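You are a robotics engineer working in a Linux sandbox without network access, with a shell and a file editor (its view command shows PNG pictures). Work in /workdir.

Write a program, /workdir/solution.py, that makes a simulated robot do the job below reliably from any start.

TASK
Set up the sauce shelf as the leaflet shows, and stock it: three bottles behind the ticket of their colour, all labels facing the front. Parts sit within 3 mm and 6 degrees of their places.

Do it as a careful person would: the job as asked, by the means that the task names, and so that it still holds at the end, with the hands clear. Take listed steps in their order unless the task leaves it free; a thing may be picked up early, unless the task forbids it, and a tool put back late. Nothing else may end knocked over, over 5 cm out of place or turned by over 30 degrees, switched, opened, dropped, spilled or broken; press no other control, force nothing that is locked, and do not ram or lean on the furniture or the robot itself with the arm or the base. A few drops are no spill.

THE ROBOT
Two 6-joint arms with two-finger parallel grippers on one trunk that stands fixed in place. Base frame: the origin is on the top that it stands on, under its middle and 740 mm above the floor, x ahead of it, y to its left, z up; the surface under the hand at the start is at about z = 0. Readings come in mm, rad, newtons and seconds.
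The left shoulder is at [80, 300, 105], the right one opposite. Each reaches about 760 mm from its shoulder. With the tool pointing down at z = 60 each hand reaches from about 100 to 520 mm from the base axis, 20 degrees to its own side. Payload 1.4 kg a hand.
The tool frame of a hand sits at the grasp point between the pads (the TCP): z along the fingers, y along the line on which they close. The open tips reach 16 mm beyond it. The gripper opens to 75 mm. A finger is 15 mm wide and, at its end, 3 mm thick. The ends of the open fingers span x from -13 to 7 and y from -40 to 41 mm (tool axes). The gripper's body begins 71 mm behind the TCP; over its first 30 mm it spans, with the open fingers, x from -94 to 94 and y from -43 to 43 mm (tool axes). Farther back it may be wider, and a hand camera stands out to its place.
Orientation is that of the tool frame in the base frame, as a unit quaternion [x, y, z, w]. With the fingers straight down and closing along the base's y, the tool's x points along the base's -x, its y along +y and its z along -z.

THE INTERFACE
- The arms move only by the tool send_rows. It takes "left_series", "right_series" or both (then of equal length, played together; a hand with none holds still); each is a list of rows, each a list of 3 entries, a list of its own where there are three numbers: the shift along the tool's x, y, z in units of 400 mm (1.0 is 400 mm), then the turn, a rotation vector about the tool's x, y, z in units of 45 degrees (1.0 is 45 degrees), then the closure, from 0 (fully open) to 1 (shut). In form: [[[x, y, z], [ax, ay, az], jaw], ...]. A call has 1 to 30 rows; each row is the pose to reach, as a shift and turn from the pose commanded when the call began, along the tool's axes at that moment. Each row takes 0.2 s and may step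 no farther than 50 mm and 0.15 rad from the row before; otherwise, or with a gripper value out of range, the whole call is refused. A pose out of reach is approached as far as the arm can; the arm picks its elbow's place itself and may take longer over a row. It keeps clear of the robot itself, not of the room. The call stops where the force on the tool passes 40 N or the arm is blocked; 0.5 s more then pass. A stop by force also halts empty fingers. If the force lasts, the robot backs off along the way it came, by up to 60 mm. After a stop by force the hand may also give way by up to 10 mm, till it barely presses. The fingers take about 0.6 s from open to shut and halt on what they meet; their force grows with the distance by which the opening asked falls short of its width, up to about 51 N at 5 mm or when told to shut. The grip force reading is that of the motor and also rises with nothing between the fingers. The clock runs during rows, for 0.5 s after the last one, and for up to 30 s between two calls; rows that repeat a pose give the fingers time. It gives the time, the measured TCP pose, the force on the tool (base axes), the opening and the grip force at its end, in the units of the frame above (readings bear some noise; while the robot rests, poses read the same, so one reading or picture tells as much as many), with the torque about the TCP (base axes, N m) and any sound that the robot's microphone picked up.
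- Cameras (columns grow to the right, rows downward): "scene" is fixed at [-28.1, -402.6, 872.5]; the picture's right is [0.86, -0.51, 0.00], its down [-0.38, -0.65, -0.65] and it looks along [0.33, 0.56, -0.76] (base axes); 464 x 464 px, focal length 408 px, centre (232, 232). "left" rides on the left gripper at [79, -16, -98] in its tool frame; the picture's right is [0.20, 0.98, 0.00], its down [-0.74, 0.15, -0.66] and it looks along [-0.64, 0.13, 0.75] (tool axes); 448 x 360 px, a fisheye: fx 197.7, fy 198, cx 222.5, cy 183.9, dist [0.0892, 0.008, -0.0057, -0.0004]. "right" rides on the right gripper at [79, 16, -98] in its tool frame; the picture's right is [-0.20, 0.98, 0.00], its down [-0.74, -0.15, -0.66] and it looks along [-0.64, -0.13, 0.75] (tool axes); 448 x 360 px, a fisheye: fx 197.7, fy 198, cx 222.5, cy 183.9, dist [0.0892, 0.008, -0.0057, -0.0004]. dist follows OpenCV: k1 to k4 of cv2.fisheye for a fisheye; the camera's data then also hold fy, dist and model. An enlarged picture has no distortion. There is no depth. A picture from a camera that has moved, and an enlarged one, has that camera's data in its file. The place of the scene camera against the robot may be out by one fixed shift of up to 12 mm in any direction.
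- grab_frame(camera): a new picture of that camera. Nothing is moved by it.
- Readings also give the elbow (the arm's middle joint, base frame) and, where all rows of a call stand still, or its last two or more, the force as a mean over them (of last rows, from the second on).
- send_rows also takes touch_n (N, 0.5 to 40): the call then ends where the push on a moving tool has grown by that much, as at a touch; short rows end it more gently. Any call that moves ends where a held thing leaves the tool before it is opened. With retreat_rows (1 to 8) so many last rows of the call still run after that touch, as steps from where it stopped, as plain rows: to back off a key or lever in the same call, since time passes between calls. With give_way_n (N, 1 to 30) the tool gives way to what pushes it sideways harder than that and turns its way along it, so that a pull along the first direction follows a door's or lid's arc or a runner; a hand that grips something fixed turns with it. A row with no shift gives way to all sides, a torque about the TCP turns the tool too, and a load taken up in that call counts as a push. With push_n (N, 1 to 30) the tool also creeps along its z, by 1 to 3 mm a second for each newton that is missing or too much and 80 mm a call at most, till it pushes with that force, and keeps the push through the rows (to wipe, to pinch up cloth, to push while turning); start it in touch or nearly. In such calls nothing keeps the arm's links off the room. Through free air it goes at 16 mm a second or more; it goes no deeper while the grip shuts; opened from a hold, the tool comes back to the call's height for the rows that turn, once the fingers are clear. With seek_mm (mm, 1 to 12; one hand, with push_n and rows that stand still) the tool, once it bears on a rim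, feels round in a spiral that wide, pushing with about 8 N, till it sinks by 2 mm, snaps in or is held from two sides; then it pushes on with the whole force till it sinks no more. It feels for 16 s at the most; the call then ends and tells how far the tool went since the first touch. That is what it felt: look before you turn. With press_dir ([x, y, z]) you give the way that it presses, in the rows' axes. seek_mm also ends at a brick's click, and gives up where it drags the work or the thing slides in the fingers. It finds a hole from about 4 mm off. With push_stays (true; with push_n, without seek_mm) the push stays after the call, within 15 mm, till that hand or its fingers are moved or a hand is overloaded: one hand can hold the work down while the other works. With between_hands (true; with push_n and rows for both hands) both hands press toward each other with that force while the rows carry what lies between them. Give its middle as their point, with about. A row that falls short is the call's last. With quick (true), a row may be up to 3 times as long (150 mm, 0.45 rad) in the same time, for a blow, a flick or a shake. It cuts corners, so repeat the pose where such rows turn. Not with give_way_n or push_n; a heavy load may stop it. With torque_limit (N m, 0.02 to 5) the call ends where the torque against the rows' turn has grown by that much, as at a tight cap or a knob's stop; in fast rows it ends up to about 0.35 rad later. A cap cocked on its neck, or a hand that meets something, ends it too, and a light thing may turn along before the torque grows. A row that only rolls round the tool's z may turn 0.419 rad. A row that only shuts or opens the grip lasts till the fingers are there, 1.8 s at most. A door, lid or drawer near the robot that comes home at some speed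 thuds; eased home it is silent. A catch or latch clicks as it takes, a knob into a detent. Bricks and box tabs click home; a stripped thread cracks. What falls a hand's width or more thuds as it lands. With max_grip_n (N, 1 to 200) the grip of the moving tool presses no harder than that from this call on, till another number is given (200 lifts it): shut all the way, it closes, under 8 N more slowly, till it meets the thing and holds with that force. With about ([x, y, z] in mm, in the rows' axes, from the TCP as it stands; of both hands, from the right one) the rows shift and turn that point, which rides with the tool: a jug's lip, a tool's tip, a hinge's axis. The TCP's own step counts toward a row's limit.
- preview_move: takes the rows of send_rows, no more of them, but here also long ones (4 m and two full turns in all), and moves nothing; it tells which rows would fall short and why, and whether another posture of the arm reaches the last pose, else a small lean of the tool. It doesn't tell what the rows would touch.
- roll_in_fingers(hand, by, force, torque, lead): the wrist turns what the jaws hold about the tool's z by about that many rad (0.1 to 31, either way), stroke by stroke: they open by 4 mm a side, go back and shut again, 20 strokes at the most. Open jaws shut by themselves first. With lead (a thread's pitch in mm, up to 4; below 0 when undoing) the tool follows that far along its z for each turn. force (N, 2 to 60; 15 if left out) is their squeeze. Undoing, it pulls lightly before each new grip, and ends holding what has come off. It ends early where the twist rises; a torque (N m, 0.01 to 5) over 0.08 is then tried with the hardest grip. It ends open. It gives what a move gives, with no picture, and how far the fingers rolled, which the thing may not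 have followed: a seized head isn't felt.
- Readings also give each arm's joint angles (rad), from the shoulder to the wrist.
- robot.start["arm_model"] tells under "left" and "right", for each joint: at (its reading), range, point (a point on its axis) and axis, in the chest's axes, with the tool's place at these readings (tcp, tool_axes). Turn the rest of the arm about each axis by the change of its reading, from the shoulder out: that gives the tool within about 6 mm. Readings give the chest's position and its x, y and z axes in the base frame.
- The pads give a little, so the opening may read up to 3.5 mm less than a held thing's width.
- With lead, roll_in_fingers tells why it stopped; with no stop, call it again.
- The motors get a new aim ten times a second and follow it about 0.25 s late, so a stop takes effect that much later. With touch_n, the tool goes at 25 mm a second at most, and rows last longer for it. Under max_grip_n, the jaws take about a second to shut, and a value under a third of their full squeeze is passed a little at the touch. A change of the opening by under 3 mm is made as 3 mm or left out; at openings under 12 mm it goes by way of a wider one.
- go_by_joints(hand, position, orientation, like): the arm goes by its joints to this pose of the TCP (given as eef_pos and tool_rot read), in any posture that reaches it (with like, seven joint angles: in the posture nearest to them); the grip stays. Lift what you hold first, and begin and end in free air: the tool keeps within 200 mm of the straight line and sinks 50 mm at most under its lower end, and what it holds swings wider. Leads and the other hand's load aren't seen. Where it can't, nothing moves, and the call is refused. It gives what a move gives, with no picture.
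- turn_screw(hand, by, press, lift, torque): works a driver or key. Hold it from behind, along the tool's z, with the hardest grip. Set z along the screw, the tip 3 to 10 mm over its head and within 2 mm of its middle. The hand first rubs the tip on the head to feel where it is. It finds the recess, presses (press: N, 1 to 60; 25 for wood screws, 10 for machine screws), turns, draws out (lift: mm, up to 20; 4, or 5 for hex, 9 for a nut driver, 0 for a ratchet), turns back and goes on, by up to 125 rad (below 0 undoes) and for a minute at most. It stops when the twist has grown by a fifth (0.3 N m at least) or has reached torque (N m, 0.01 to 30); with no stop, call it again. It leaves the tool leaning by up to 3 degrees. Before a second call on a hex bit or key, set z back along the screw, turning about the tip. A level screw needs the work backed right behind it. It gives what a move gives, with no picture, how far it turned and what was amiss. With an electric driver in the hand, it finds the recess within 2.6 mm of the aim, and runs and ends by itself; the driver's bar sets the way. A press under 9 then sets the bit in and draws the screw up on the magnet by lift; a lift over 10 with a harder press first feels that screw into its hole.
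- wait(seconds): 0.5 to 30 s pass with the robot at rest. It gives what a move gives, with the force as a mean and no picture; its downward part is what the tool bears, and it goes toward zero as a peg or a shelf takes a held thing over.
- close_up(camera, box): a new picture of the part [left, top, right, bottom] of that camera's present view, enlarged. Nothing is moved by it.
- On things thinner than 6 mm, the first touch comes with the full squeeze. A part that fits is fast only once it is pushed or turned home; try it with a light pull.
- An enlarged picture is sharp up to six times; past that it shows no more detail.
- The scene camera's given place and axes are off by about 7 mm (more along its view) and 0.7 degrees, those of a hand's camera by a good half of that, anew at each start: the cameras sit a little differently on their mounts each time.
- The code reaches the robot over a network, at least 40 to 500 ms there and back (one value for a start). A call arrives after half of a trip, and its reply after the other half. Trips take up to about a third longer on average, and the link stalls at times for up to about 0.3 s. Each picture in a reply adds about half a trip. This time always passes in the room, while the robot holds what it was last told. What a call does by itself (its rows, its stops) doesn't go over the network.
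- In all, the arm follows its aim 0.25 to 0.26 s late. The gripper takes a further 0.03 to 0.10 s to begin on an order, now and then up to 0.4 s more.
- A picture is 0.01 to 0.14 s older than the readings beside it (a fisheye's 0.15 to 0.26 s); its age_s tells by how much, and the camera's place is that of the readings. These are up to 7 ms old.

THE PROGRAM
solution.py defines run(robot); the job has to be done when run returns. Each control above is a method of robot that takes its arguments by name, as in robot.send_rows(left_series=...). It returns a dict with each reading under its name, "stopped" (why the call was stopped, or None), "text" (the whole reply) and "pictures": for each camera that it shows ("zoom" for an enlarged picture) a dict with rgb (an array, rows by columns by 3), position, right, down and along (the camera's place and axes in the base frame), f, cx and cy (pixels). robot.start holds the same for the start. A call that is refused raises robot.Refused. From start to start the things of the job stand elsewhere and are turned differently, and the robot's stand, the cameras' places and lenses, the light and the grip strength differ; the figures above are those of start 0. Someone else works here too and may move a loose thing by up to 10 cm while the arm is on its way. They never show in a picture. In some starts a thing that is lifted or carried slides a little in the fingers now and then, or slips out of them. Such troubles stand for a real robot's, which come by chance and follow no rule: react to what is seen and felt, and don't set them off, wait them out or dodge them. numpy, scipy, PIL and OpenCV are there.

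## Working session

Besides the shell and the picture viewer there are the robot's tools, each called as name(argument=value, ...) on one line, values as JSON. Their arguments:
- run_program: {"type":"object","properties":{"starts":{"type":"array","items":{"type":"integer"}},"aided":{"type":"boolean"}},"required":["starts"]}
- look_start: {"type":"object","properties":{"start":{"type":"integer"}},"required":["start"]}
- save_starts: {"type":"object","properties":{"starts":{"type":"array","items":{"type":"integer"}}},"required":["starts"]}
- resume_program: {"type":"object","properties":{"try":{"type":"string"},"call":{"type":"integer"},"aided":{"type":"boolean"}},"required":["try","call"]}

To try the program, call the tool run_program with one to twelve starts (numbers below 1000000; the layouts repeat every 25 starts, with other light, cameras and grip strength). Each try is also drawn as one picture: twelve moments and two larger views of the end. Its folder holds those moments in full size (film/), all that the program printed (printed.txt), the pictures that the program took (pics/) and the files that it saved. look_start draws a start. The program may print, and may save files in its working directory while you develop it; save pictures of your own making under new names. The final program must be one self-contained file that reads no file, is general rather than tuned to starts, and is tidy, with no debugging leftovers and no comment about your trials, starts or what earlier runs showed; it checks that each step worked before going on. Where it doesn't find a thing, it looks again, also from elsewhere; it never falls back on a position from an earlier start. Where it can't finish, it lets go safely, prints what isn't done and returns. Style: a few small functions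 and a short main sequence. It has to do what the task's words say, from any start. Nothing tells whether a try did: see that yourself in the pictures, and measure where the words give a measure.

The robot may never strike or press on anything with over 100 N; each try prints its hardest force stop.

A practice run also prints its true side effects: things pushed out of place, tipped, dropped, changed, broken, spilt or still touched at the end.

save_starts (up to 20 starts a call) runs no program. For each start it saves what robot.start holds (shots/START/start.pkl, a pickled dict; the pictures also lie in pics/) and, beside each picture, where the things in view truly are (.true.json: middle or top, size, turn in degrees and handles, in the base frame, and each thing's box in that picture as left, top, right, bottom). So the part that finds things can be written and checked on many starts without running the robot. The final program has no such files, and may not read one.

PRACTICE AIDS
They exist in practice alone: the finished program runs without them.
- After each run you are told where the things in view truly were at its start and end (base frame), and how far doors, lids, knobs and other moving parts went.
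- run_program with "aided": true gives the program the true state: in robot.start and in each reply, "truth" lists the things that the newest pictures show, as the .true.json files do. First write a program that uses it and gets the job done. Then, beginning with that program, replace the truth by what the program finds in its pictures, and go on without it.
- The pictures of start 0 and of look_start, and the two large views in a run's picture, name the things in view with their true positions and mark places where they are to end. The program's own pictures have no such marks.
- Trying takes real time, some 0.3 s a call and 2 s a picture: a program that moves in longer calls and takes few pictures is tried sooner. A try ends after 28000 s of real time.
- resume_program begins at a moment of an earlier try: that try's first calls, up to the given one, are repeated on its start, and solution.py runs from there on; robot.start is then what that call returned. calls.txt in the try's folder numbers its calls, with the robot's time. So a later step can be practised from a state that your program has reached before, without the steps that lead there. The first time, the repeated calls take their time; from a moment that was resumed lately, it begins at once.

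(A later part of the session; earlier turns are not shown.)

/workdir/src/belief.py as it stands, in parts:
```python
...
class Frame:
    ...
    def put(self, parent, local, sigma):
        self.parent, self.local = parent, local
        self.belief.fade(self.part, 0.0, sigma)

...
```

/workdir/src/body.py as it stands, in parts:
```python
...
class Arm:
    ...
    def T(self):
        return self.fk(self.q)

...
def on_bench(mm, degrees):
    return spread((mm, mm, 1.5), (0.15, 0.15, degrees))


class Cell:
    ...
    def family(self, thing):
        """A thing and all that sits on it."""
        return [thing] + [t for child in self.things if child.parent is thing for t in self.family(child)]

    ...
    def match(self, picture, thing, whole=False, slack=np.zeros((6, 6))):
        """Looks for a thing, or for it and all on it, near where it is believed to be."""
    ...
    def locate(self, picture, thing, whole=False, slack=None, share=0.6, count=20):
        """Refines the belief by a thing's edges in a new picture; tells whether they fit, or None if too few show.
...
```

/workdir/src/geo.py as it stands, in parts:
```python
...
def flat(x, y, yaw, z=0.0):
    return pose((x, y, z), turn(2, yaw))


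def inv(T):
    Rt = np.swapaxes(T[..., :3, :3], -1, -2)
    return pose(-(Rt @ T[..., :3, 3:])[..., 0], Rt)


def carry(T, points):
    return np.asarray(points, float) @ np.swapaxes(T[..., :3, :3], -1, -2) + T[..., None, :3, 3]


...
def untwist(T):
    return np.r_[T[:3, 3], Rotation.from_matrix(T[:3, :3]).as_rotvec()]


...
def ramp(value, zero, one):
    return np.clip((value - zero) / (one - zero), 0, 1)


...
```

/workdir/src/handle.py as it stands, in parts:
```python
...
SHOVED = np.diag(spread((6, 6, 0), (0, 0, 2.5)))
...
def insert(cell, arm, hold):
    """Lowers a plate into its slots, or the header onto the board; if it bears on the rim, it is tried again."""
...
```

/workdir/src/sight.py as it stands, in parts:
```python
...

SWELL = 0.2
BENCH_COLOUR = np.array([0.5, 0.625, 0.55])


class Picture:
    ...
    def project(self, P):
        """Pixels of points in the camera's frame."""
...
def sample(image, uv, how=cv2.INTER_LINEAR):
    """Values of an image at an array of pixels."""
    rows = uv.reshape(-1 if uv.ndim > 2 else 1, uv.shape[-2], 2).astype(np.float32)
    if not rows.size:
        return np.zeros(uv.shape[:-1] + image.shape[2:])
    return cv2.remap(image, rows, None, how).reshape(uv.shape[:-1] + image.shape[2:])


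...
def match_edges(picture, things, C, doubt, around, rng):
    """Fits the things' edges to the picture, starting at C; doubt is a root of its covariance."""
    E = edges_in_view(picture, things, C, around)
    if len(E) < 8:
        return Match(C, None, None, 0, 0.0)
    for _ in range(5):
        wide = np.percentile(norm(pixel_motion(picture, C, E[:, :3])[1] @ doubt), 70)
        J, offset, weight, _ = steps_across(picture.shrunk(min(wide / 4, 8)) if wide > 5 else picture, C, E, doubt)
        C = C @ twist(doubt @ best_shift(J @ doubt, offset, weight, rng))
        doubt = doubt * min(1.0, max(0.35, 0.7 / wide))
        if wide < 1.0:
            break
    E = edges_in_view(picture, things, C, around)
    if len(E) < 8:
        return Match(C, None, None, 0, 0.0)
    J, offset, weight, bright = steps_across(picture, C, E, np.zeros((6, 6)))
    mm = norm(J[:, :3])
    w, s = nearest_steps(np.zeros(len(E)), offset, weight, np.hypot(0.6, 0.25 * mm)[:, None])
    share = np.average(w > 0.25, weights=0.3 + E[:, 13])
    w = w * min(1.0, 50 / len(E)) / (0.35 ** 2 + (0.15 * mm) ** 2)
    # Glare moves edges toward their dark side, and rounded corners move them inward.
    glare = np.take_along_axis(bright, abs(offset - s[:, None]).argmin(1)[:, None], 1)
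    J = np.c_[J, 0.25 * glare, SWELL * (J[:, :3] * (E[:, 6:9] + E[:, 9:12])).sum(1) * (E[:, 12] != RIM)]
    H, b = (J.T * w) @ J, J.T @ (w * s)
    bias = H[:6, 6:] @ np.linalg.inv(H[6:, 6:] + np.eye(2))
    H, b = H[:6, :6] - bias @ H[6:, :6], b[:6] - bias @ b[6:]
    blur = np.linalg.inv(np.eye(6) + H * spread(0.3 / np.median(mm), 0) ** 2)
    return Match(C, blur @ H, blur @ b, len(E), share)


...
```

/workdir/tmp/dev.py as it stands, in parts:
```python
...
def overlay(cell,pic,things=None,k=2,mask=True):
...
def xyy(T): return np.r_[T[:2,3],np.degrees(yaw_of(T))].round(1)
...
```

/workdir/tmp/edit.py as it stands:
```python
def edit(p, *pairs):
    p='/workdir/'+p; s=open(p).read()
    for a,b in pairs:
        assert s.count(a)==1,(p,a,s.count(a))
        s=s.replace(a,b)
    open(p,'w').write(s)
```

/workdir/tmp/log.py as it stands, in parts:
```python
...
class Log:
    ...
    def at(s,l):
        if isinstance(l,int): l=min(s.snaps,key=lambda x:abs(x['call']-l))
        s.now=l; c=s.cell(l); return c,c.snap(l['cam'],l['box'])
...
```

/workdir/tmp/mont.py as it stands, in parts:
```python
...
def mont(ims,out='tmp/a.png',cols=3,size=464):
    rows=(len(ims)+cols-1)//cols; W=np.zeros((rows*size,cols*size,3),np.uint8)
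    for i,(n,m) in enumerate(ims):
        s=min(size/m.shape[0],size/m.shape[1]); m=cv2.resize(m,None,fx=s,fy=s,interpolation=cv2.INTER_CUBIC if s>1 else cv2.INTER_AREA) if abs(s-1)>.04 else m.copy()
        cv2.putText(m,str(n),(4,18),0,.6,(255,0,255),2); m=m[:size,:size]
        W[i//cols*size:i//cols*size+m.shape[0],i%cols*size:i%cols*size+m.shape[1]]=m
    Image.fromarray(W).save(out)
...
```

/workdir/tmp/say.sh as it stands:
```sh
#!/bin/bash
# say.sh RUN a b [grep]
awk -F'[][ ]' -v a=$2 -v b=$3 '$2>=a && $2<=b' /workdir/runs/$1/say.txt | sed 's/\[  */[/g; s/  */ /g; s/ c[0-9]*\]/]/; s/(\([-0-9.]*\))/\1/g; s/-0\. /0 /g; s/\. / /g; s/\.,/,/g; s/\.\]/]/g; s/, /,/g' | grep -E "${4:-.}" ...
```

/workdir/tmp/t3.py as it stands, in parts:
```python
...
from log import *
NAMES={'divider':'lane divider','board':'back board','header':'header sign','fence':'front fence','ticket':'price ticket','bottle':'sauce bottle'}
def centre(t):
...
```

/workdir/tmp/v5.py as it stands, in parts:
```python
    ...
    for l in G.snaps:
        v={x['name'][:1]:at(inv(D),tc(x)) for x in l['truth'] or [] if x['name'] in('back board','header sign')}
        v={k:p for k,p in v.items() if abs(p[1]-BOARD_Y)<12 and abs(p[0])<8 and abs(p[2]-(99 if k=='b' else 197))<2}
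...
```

View /workdir/tmp/a.png

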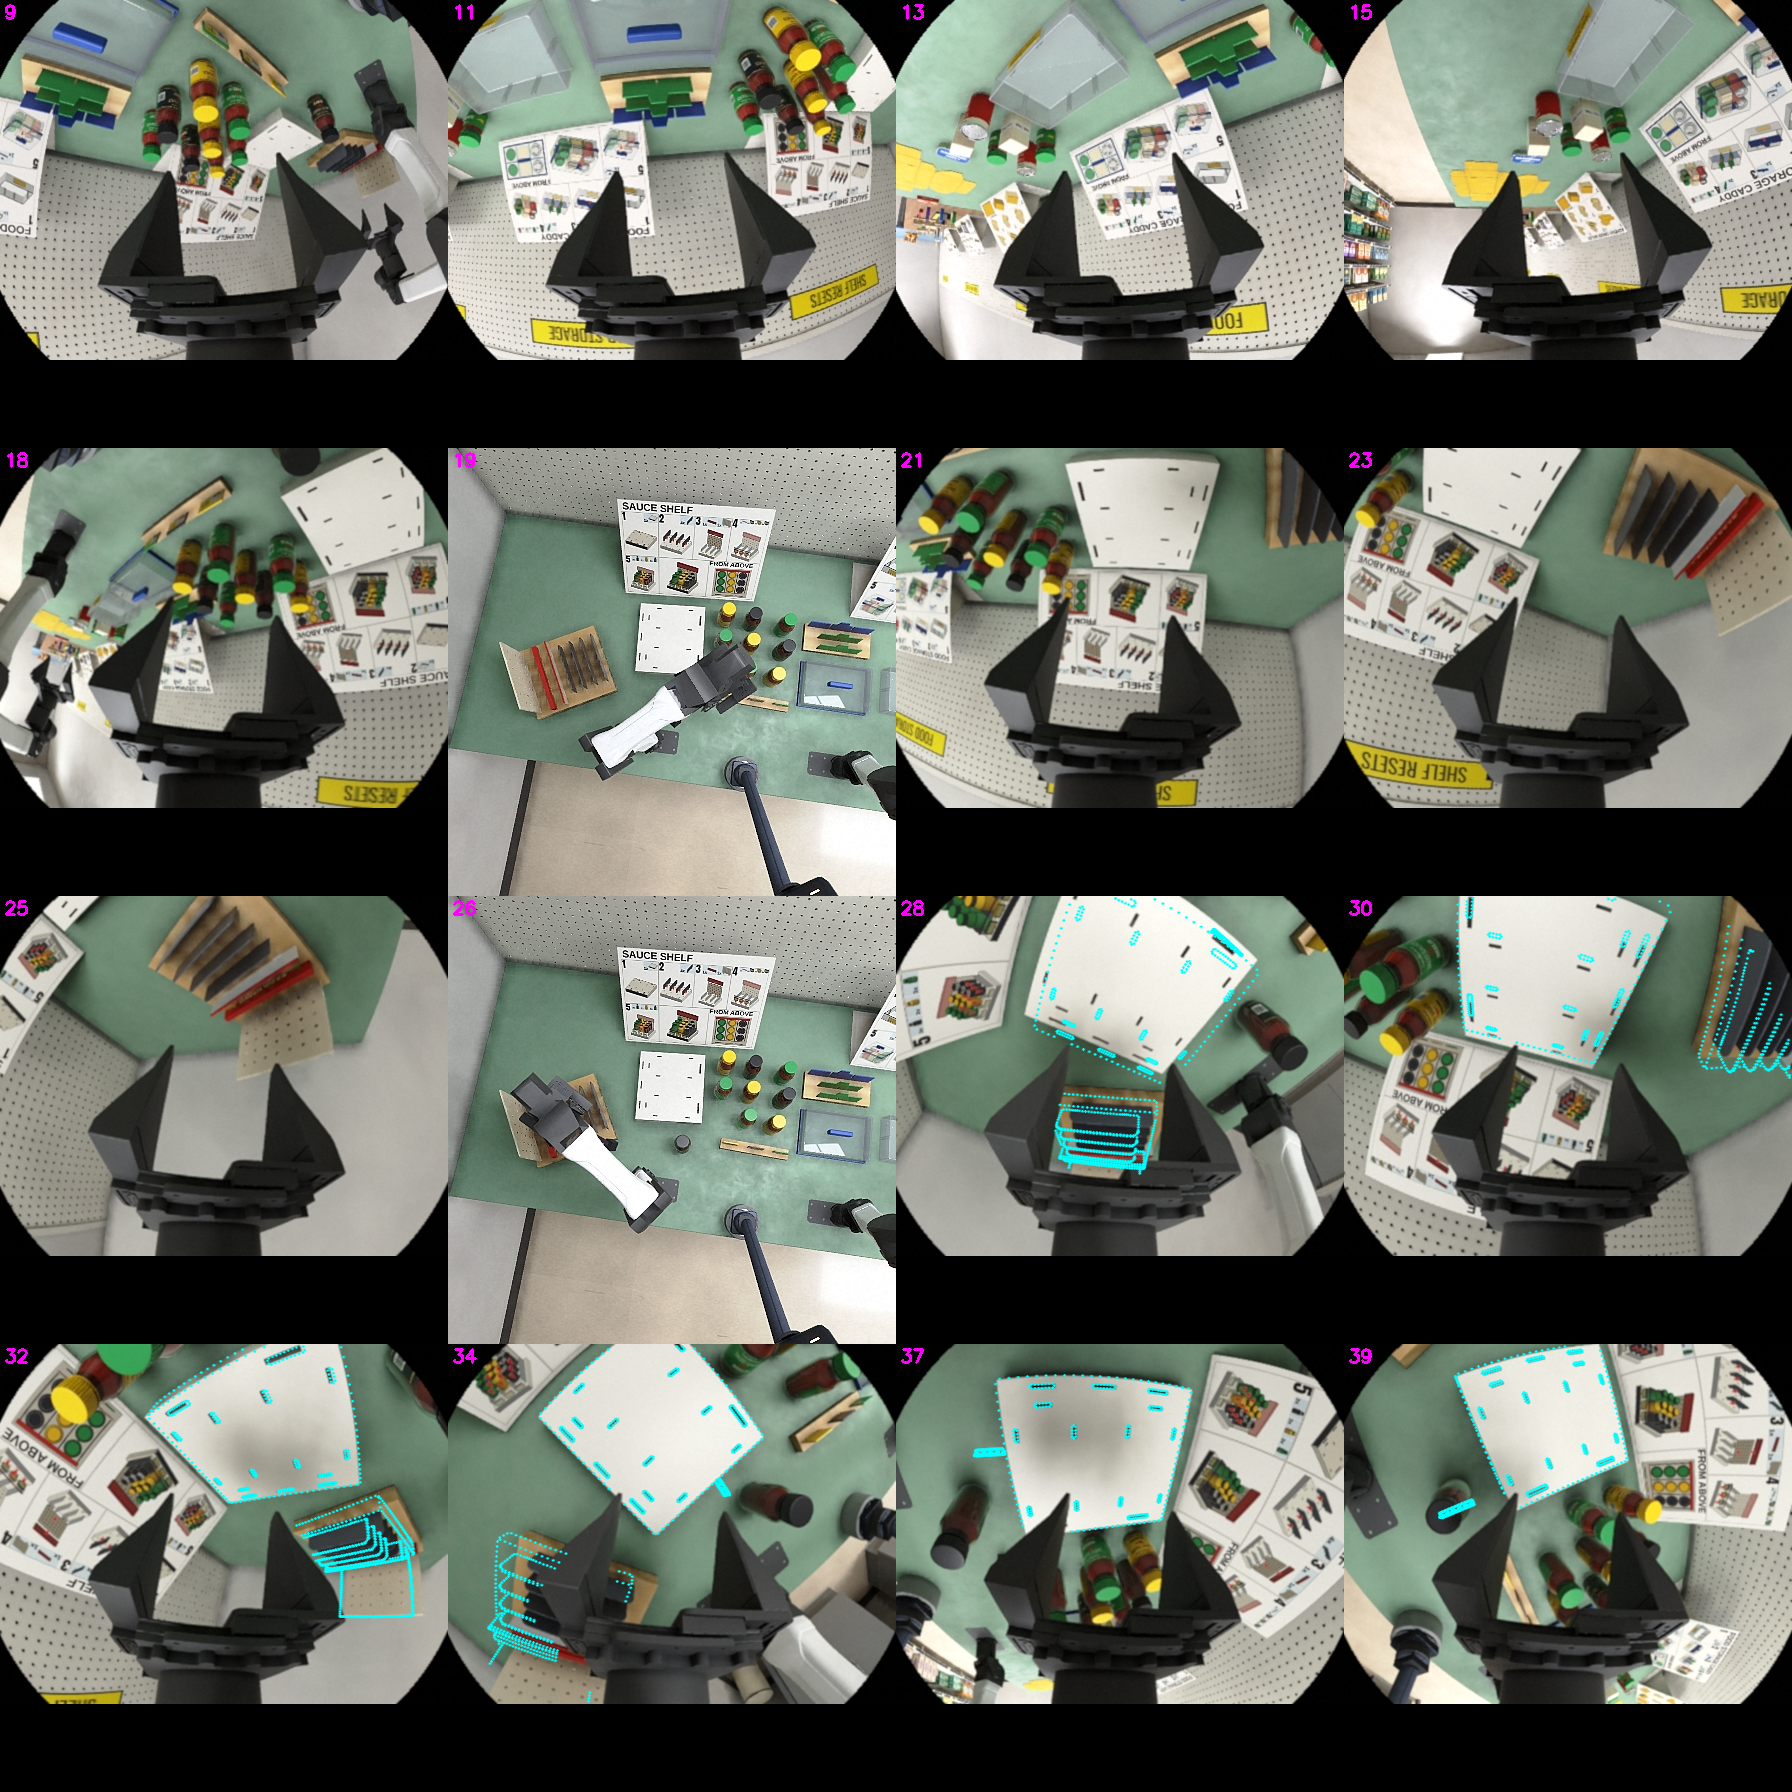

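```bash
cd /workdir && cat > tmp/v6.py <<'EOF'
import sys; sys.path.insert(0,'/workdir/tmp')
from log import *
G=Log('023_start3'); ims=[]
for n in (43,46):
    c,p=G.at(n); T=c.rack.T; print(xyy(T))
    print([(x['centre'],x['yaw']) for x in G.now['truth'] if x['name'] in('back board','lane divider')])
    ims.append((n,overlay(c,p,k=2,mask=False)))
    for seed in range(4):
        c.rng=np.random.default_rng(seed); c.rack.put(None,T,on_bench(10,3)); m=c.match(p,c.rack,True); print(m.count,round(m.share,2),xyy(p.T@m.C))
    print(c.locate(p,c.rack,True,share=0.4)); ims.append((n,overlay(c,p,k=2,mask=False)))
    m=c.match(p,c.rack,True); print('again',m.count,round(m.share,2))
mont(ims,'tmp/a.png',cols=2,size=896)
EOF
python tmp/v6.py; grep -h "locate rack" runs/023_start*/say.txt runs/019_start*/say.txt | awk -F'[][ ]' '$2<50' | tr -s ' ' | cut -c1-90
```

```text
[226. 574.  30.]
[([283.0, 475.0, 48.0], 29.0), ([266.0, 505.0, 48.0], 29.0), ([250.0, 535.0, 48.0], 29.0), ([234.0, 565.0, 48.0], 29.0), ([176.0, 670.0, 94.0], 29.0)]
646 0.54 [224.1 576.3  28.5]
640 0.57 [227.  577.9  28.6]
641 0.57 [227.  577.9  28.6]
640 0.57 [227.  577.9  28.6]
True
again 641 0.58
[226. 574.  30.]
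[([283.0, 475.0, 48.0], 29.0), ([266.0, 505.0, 48.0], 29.0), ([250.0, 535.0, 48.0], 29.0), ([234.0, 565.0, 48.0], 29.0), ([176.0, 670.0, 94.0], 29.0)]
726 0.58 [229.7 577.9  28.5]
725 0.58 [229.7 578.   28.5]
726 0.58 [229.7 578.   28.5]
726 0.58 [229.7 577.9  28.5]
True
again 723 0.59
[44 93s c10] locate rack ok [(715, (0.76))] [0.6 3.5 0.8] [ 0.5 0.1 -1.9]
[48 105s c10] locate rack ok [(512, (0.62))] [ 0.2 -2.6 -0.6] [-0.2 0. -0.1]
[44 86s c11] locate rack ok [(696, (0.78))] [1.3 3.9 0.6] [ 0.4 0. -1.9]
[48 100s c11] locate rack ok [(356, (0.82))] [ 2.7 -1.6 0.2] [-0.1 -0. -0.2]
[43 74s c10] locate rack ok [(634, (0.75))] [0.9 6.4 3.1] [ 0.5 -0. 1.4]
[47 87s c10] locate rack ok [(693, (0.68))] [-0.9 -1.5 -0.7] [-0.1 0.1 -0.1]
[49 90s c10] locate rack ok [(584, (0.63))] [ 0.5 -0.2 -0.9] [-0.1 -0. -0.1]
[43 74s c10] locate rack ok [(616, (0.61))] [-1.8 6.4 0.8] [ 0.3 0.3 -0.6]
[47 86s c10] locate rack ok [(168, (0.92))] [ 2.2 -1.1 0.3] [-0.1 0. -0.2]
[49 90s c10] locate rack ok [(721, (0.75))] [ 0.7 0.4 -0.2] [-0. -0.1 -0.1]
[43 85s c10] locate rack ok [(680, (0.71))] [0.6 3.6 0.3] [0. 0.1 0.8]
[47 98s c11] locate rack ok [(401, (0.76))] [ 0.2 -2.5 -0.2] [-0.1 0.1 0.1]
[49 102s c11] locate rack ok [(421, (0.77))] [ 0.7 -0.2 -1.1] [-0.2 -0. -0.1]
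[43 90s c10] locate rack NO [(641, (0.58))] [0. 0. 0.] [ 0. 0. -0.]
[46 102s c12] locate rack NO [(725, (0.58))] [0. 0. 0.] [-0. -0. 0.]
[49 112s c13] locate rack NO [(637, (0.47))] [0. 0. 0.] [-0. 0. -0.]
[43 79s c10] locate rack ok [(820, (0.83))] [-4.4 1.7 0.7] [0.2 0.3 0.5]
[47 91s c11] locate rack ok [(545, (0.7))] [ 2. -0.5 0.4] [ 0. -0. 0.]
[49 95s c11] locate rack NO [(465, (0.57))] [-0. -0. 0.] [-0. 0. 0.]
[43 78s c10] locate rack ok [(723, (0.7))] [-3. 1.5 3.3] [ 0.6 -0.1 -0.5]
[47 92s c11] locate rack ok [(545, (0.66))] [ 2.9 16.4 30.8] [ 2. -1.7 0.3]
[49 97s c12] locate rack NO [(642, (0.51))] [0. 0. 0.] [-0. -0. -0.]
[43 87s c9] locate rack ok 805 0.86 [0.2 3. 0.9] [0.4 0. 3.2]
[47 100s c10] locate rack NO 556 0.58 [ 0. -0. -0.] [ 0. -0. 0.]
[49 105s c10] locate rack ok 555 0.67 [-0.1 -1.7 -1.3] [-0.1 0.1 0. ]
[44 74s c9] locate rack ok 704 0.74 [0.1 4.1 0.4] [ 0.3 0.3 -0.3]
[48 86s c9] locate rack ok 684 0.86 [ 4.4 -0.5 -0.2] [ 0. -0.1 -0. ]
[44 80s c9] locate rack ok 683 0.75 [-4.6 6.5 5.5] [1. 0.4 0.2]
[49 95s c9] locate rack NO 597 0.59 [-0. -0. -0.] [ 0. -0. -0.]
[44 91s c9] locate rack ok 719 0.74 [3.7 1.9 2.2] [ 0.8 -0. -1.6]
[48 105s c9] locate rack ok 538 0.84 [-1.7 -1.5 -0.9] [-0.1 0.1 0.2]
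[44 85s c9] locate rack ok 697 0.86 [5.7 3.5 0.9] [0.2 0.1 1.4]
[48 97s c10] locate rack ok 383 0.65 [-1.1 -2.9 -1.2] [-0. 0.1 -0.2]
[43 78s c9] locate rack ok 688 0.83 [-1.6 2.6 3.4] [ 0.7 0.2 -0.6]
[47 92s c9] locate rack ok 470 0.67 [ 1.7 -0.4 -1.5] [-0. -0. -0.]
[49 96s c10] locate rack ok 666 0.6 [ 0.3 0.2 -0.3] [ 0. -0. 0.]
```

View /workdir/tmp/a.png

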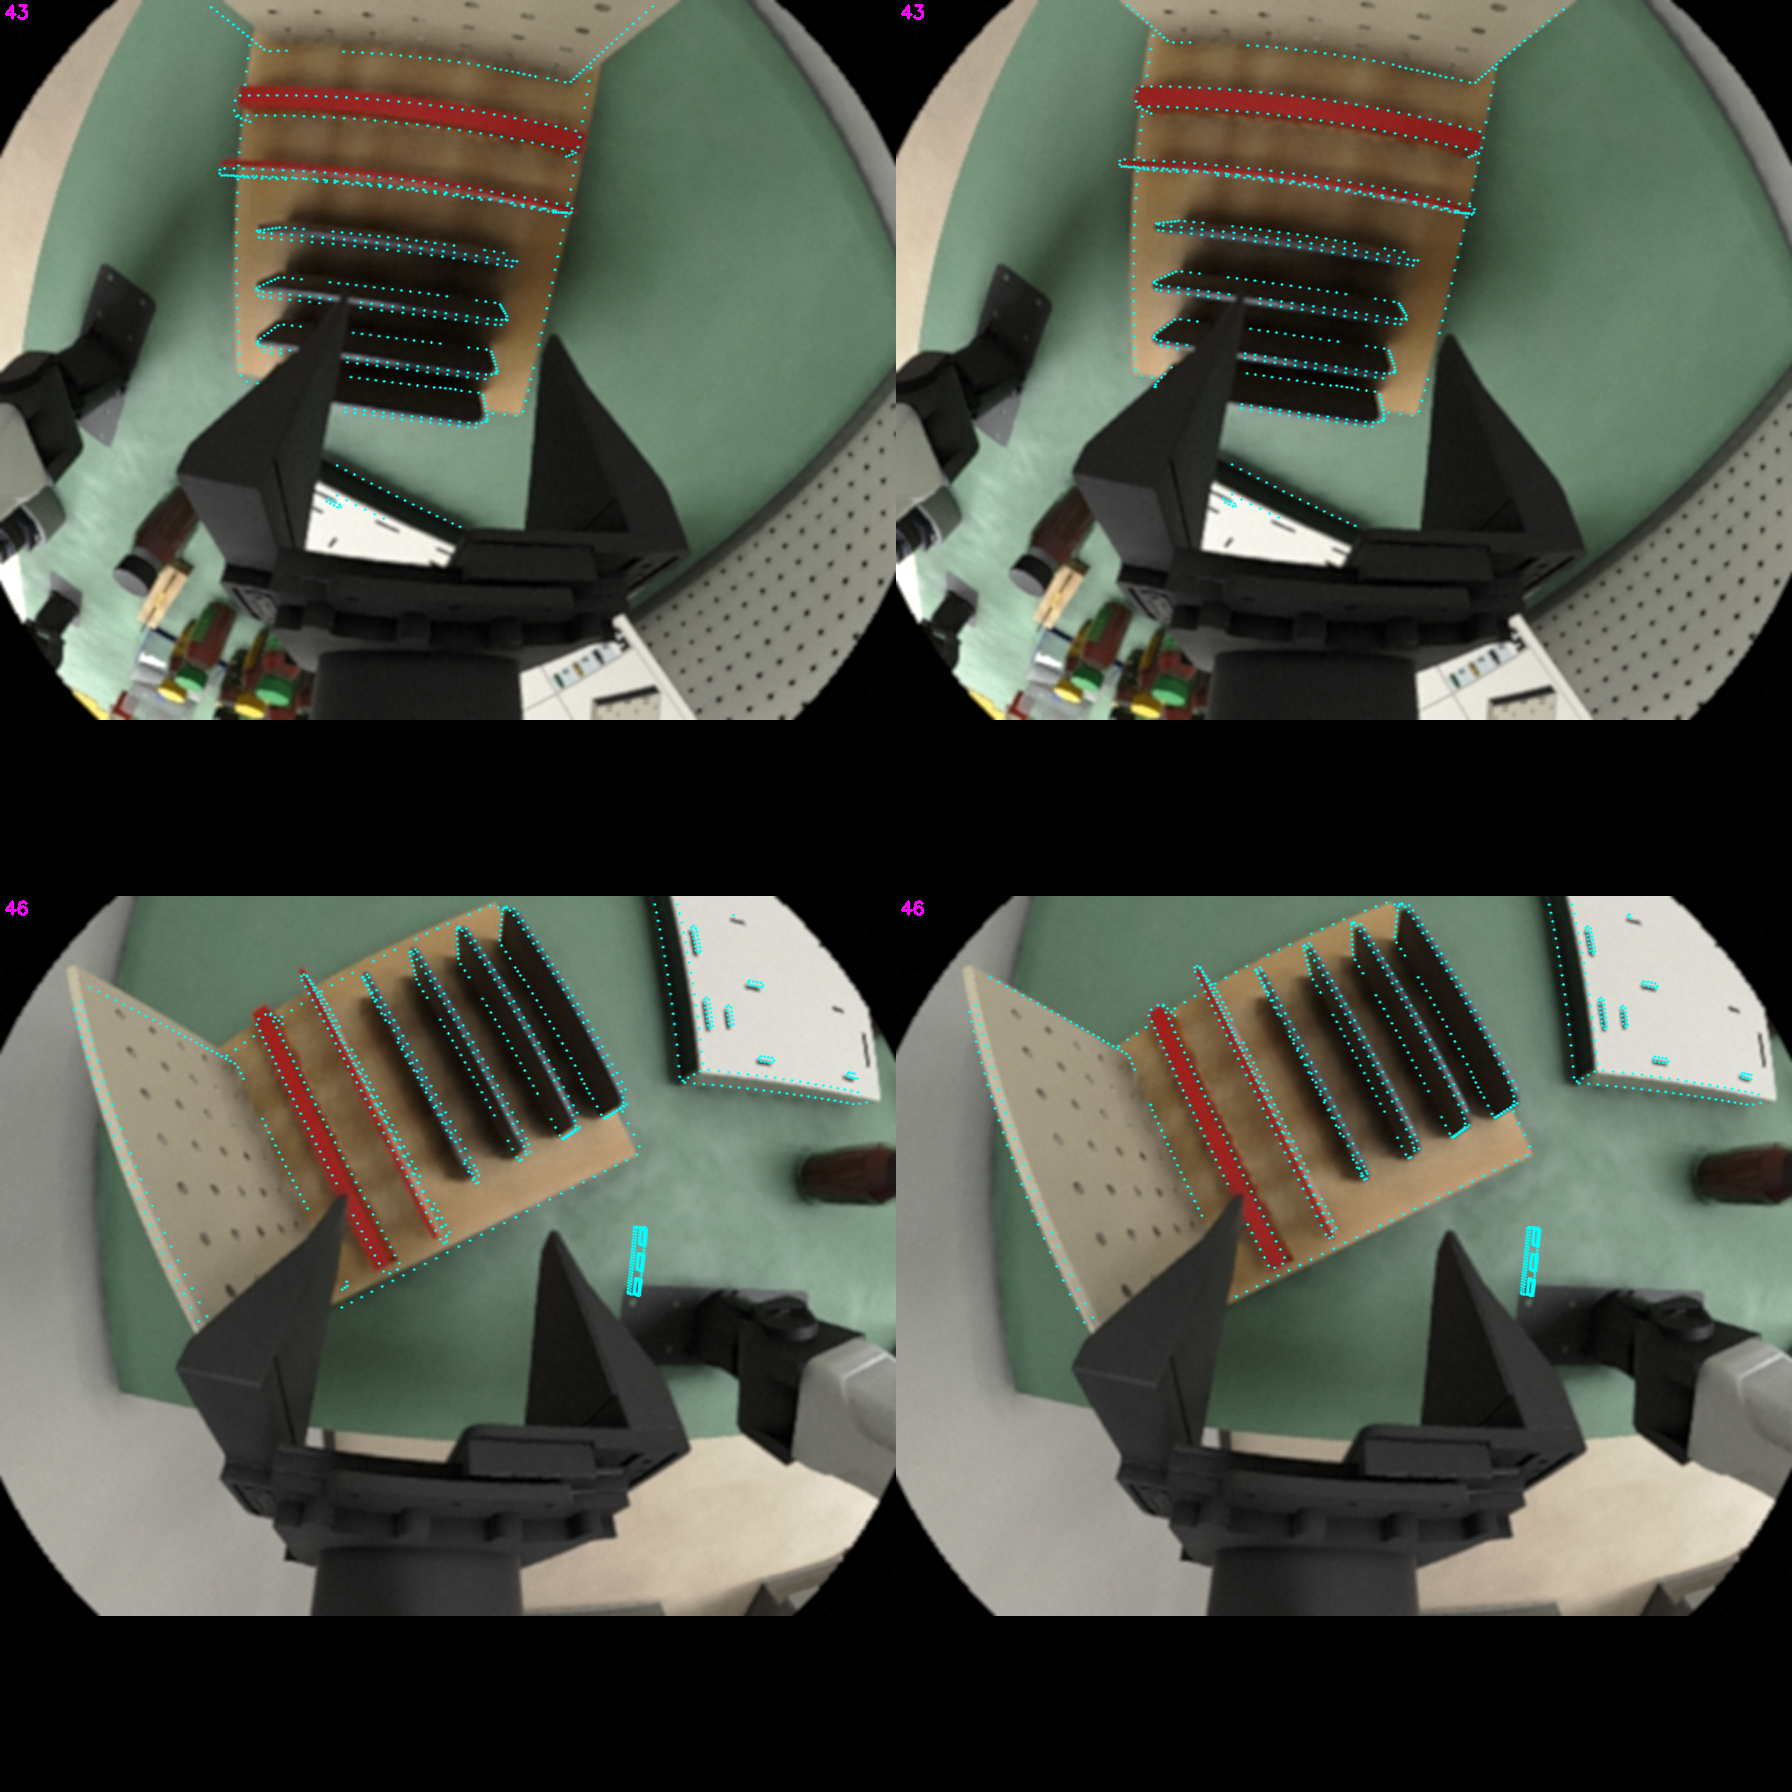

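```bash
cd /workdir && cp -r src old/src_ctx9a && tmp/say.sh 023_start7 43 75 | head -16; python - <<'EOF'
import sys; sys.path.insert(0,'tmp')
from edit import edit
edit('src/sight.py',("    share = np.average(w > 0.25, weights=0.3 + E[:, 13])\n",
"""    lit = sample(picture.smooth, picture.project(carry(C, E[:, :3]))).max(1) / picture.camera.white.mean()
    share = np.average(w > 0.25, weights=(0.3 + E[:, 13]) * np.clip(ramp(lit, 0.15, 0.4) + (w > 0.25), DARKW[0], 1))
"""),("SWELL = 0.2\n","SWELL = 0.2\nDARKW = [0.3]\n"))
EOF
cat > tmp/v7.py <<'EOF'
import sys; sys.path.insert(0,'/workdir/tmp')
from log import *
import sight
R={}
for run in sys.argv[1:]:
    G=Log(run)
    for l in G.snaps[::3]:
        if not('view_block' in l['by'] or 'calibrate' in l['by']) or l['call']<42: continue
        c,p=G.at(l)
        for t in (c.deck,c.rack):
            if len(c.family(t))<3: continue
            res=[]
            for dw in (1.0,0.3):
                sight.DARKW[0]=dw; c.rng=np.random.default_rng(0); m=c.match(p,t,True); keep=t.local
                if m.count<100: break
                t.local=keep@flat(25,20,0.1); m2=c.match(p,t,True,SHOVED); t.local=keep
                res+=[m.share,m2.share if m2.count>100 else np.nan]
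            if len(res)==4: R.setdefault(t.shape.name,[]).append(res)
for k,v in R.items(): print(k,len(v)); print(np.nanpercentile(v,[0,3,10,50,90,97,100],axis=0).T.round(2))
EOF
python tmp/v7.py 023_start{0,1,2,3,5,14,15}
```

```text
[43 78s] locate rack ok [(723,0.7)] [-3 1.5 3.3] [0.6 -0.1 -0.5]
[47 92s] locate deck NO [(321,0.59)] [0 0 -0] [0 0 0]
[47 92s] locate rack ok [(545,0.66)] [2.9 16.4 30.8] [2 -1.7 0.3]
[49 97s] locate deck ok [(321,0.74)] [-4.5 2.2 4.9] [-0.2 1 0.4]
[49 97s] locate rack NO [(642,0.51)] [0 0 0] [0 0 -0]
[51 100s] locate deck NO [(263,0.55)] [0 0 -0] [0 0 -0]
[51 100s] locate rack NO [(292,0.6)] [0 0 0] [0 0 0]
[54 106s] locate deck ok [(269,0.82)] [3.7 0.5 0.1] [-0.3 0.6 -0.1]
[54 106s] locate rack NO [(22,0.64)] [0 0 -0] [0 0 -0]
[56 109s] locate deck ok [(349,0.89)] [-2.5 -1.5 0.8] [0 0.4 -0.1]
[56 109s] locate rack NO [(101,0.56)] [0 0 0] [0 0 -0]
[58 114s] locate deck ok [(300,0.74)] [-1.2 -1.2 3.9] [0 0.2 0.2]
[58 114s] locate rack ok [(537,0.62)] [4.3 -2.5 -0.8] [-0.1 0 -0.4]
[59 114s] locate deck ok [(148,0.81)] [-17 -12.8 5.8] [0 0.4 0.3]
[64 133s] locate holder ok [(315,0.78)] [-1.8 1 1.2] [-0.3 0.3 2.1]
[68 141s] locate holder ok [(324,0.89)] [0.2 0.4 0.4] [0.3 0.3 0.4]
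rack 28
[[0.3  0.54 0.64 0.8  0.88 0.9  0.93]
 [0.1  0.12 0.2  0.36 0.68 0.88 0.91]
 [0.34 0.56 0.66 0.81 0.88 0.9  0.93]
 [0.1  0.12 0.2  0.39 0.75 0.89 0.91]]
deck 71
[[0.45 0.52 0.54 0.72 0.87 0.93 0.94]
 [0.11 0.13 0.18 0.3  0.52 0.57 0.67]
 [0.48 0.58 0.58 0.75 0.9  0.94 0.95]
 [0.11 0.15 0.2  0.36 0.59 0.63 0.75]]
```

```bash
cd /workdir && cp old/src_ctx9a/sight.py src/sight.py && cat > tmp/v8.py <<'EOF'
import sys; sys.path.insert(0,'/workdir/tmp')
from log import *
G=Log('023_start7')
for n in (47,49,51,54,56,58,64,225,400,800):
    c,p=G.at(n); a=c.arms['right']; print(n,np.degrees(c.belief.x[a.offset]).round(1),c.belief.x[a.base].round(1),(c.belief.x[a.camera.part]*[1,1,1,57,57,57]).round(1))
c,p=G.at(47); ims=[(47,overlay(c,p,k=2,mask=False))]
for seed in range(5):
    c.rng=np.random.default_rng(seed); m=c.match(p,c.deck,True); print(m.count,round(m.share,2),(untwist(inv(p.T)@c.deck.T@inv(m.C))*[1,1,1,57,57,57]).round(1))
c.locate(p,c.deck,True,share=0.5); ims.append((47,overlay(c,p,k=2,mask=False)))
mont(ims,'tmp/a.png',cols=2,size=896)
EOF
python tmp/v8.py; for r in runs/023_start* runs/020_start* runs/019_start*; do echo -n "${r:5}: "; grep "locate deck" $r/say.txt | awk -F'[][ ]' '$2<59' | sed -E 's/.*locate deck (ok|NO) \[?\(?([0-9]+),? \(?([0-9.]+).*/\3/' | tr '\n' ' '; echo; done
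```

```text
47 [0. 0. 0. 0. 0. 0.] [0. 0. 0.] [0. 0. 0. 0. 0. 0.]
49 [-0.   0.2  0.4  1.9 -0.  -0.1] [-0.5 -0.6 -1. ] [-0.3 -3.  -1.5  0.  -0.  -0. ]
51 [ 0.2  0.2  0.5  2.  -0.7 -0.1] [-1.3 -1.3 -1.1] [-0.2 -1.2 -0.5  0.2  0.3  0.2]
54 [ 0.2  0.2  0.5  2.  -0.7 -0.1] [-1.3 -1.3 -1.1] [-0.2 -1.2 -0.5  0.2  0.3  0.2]
56 [ 0.2  0.2  0.2  2.5 -0.8  0.2] [-1.3  0.5  0.4] [ 2.7 -3.  -1.9 -0.   0.3  0.2]
58 [ 0.3  0.3  0.3  2.5 -0.9  0. ] [-1.   0.4  0.2] [ 3.2 -1.5 -3.  -0.1  0.1  0.1]
64 [ 0.3  0.3  0.3  2.5 -0.9  0. ] [-1.1  0.3 -0. ] [ 3.1 -2.  -3.3 -0.2  0.1  0. ]
225 [ 0.3  0.2  0.6  2.3 -0.9  0. ] [-3.7 -0.2  0.8] [ 3.3 -2.4 -3.3 -0.1  0.1  0. ]
400 [ 0.3  0.3  0.7  2.3 -1.   0.3] [-3.8 -0.2  1. ] [ 3.4 -2.4 -3.3 -0.1  0.1  0. ]
800 [ 0.4  0.6  0.6  2.2 -1.3  0.3] [-4.1 -0.7  2.7] [ 3.8 -2.7 -2.9 -0.1  0.1  0.1]
321 0.59 [-4.9 -3.6 -4.8  2.9 -1.4  0.4]
321 0.59 [-5.  -3.5 -4.8  2.9 -1.4  0.4]
321 0.6 [-4.9 -3.5 -4.8  2.9 -1.4  0.4]
321 0.59 [-5.  -3.5 -4.8  2.9 -1.4  0.4]
321 0.6 [-5.  -3.5 -4.8  2.9 -1.4  0.4]
023_start0: 1.0 0.95 0.96 1.0 0.94 1.0 1.0 0.98 0.99 1.0 0.93 0.92 
023_start1: 1.0 1.0 0.97 1.0 0.99 1.0 0.92 1.0 0.93 1.0 0.99 1.0 
023_start14: 0.97 0.94 0.95 0.92 0.99 1.0 0.86 0.96 0.75 0.87 1.0 0.91 0.87 
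023_start15: 0.97 1.0 0.91 0.99 0.96 0.98 0.96 0.82 0.99 1.0 0.77 1.0 0.95 
023_start2: 0.99 0.98 0.97 1.0 1.0 0.98 1.0 0.81 0.9 1.0 0.95 1.0 0.9 
023_start3: 0.99 0.98 0.95 1.0 0.96 0.99 0.76 
023_start5: 1.0 0.98 0.97 1.0 1.0 0.95 1.0 0.93 0.98 0.93 0.94 0.94 0.88 
023_start7: 1.0 0.96 0.87 0.93 0.96 1.0 0.96 0.59 0.74 0.55 0.82 0.89 0.74 
020_start0: 1.0 0.96 0.96 1.0 0.95 1.0 0.99 0.95 0.87 0.96 0.97 1.0 
020_start1: 1.0 1.0 0.97 1.0 0.99 1.0 0.99 0.97 0.92 1.0 0.93 1.0 
020_start18: 1.0 0.95 0.93 1.0 0.99 1.0 0.97 0.93 0.92 0.91 0.94 0.93 
020_start3: 0.99 0.99 0.96 0.99 0.93 1.0 0.98 0.76 0.72 0.98 0.7 0.99 0.55 
020_start4: 1.0 1.0 0.95 0.94 1.0 1.0 0.96 0.97 0.95 1.0 0.93 0.92 
020_start9: 1.0 0.98 0.95 1.0 0.99 1.0 0.96 0.94 1.0 1.0 0.92 0.99 1.0 
019_start0: 1.0 0.98 1.0 1.0 0.95 1.0 0.96 0.96 0.89 0.93 0.93 1.0 0.96 
019_start18: 1.0 0.99 0.94 1.0 0.97 1.0 0.9 0.94 0.97 0.98 0.98 0.99 
019_start22: 1.0 1.0 1.0 0.98 0.96 0.99 1.0 0.89 0.88 0.91 0.72 0.89 
019_start3: 0.99 1.0 0.9 1.0 0.96 1.0 0.93 0.71 0.67 0.95 0.88 0.97 
019_start4: 0.99 1.0 0.95 1.0 1.0 1.0 0.96 0.91 0.95 0.96 0.93 0.93 
019_start7: 1.0 1.0 0.96 1.0 0.98 1.0 1.0 0.77 0.89 0.72 0.76 0.92 0.69 
```

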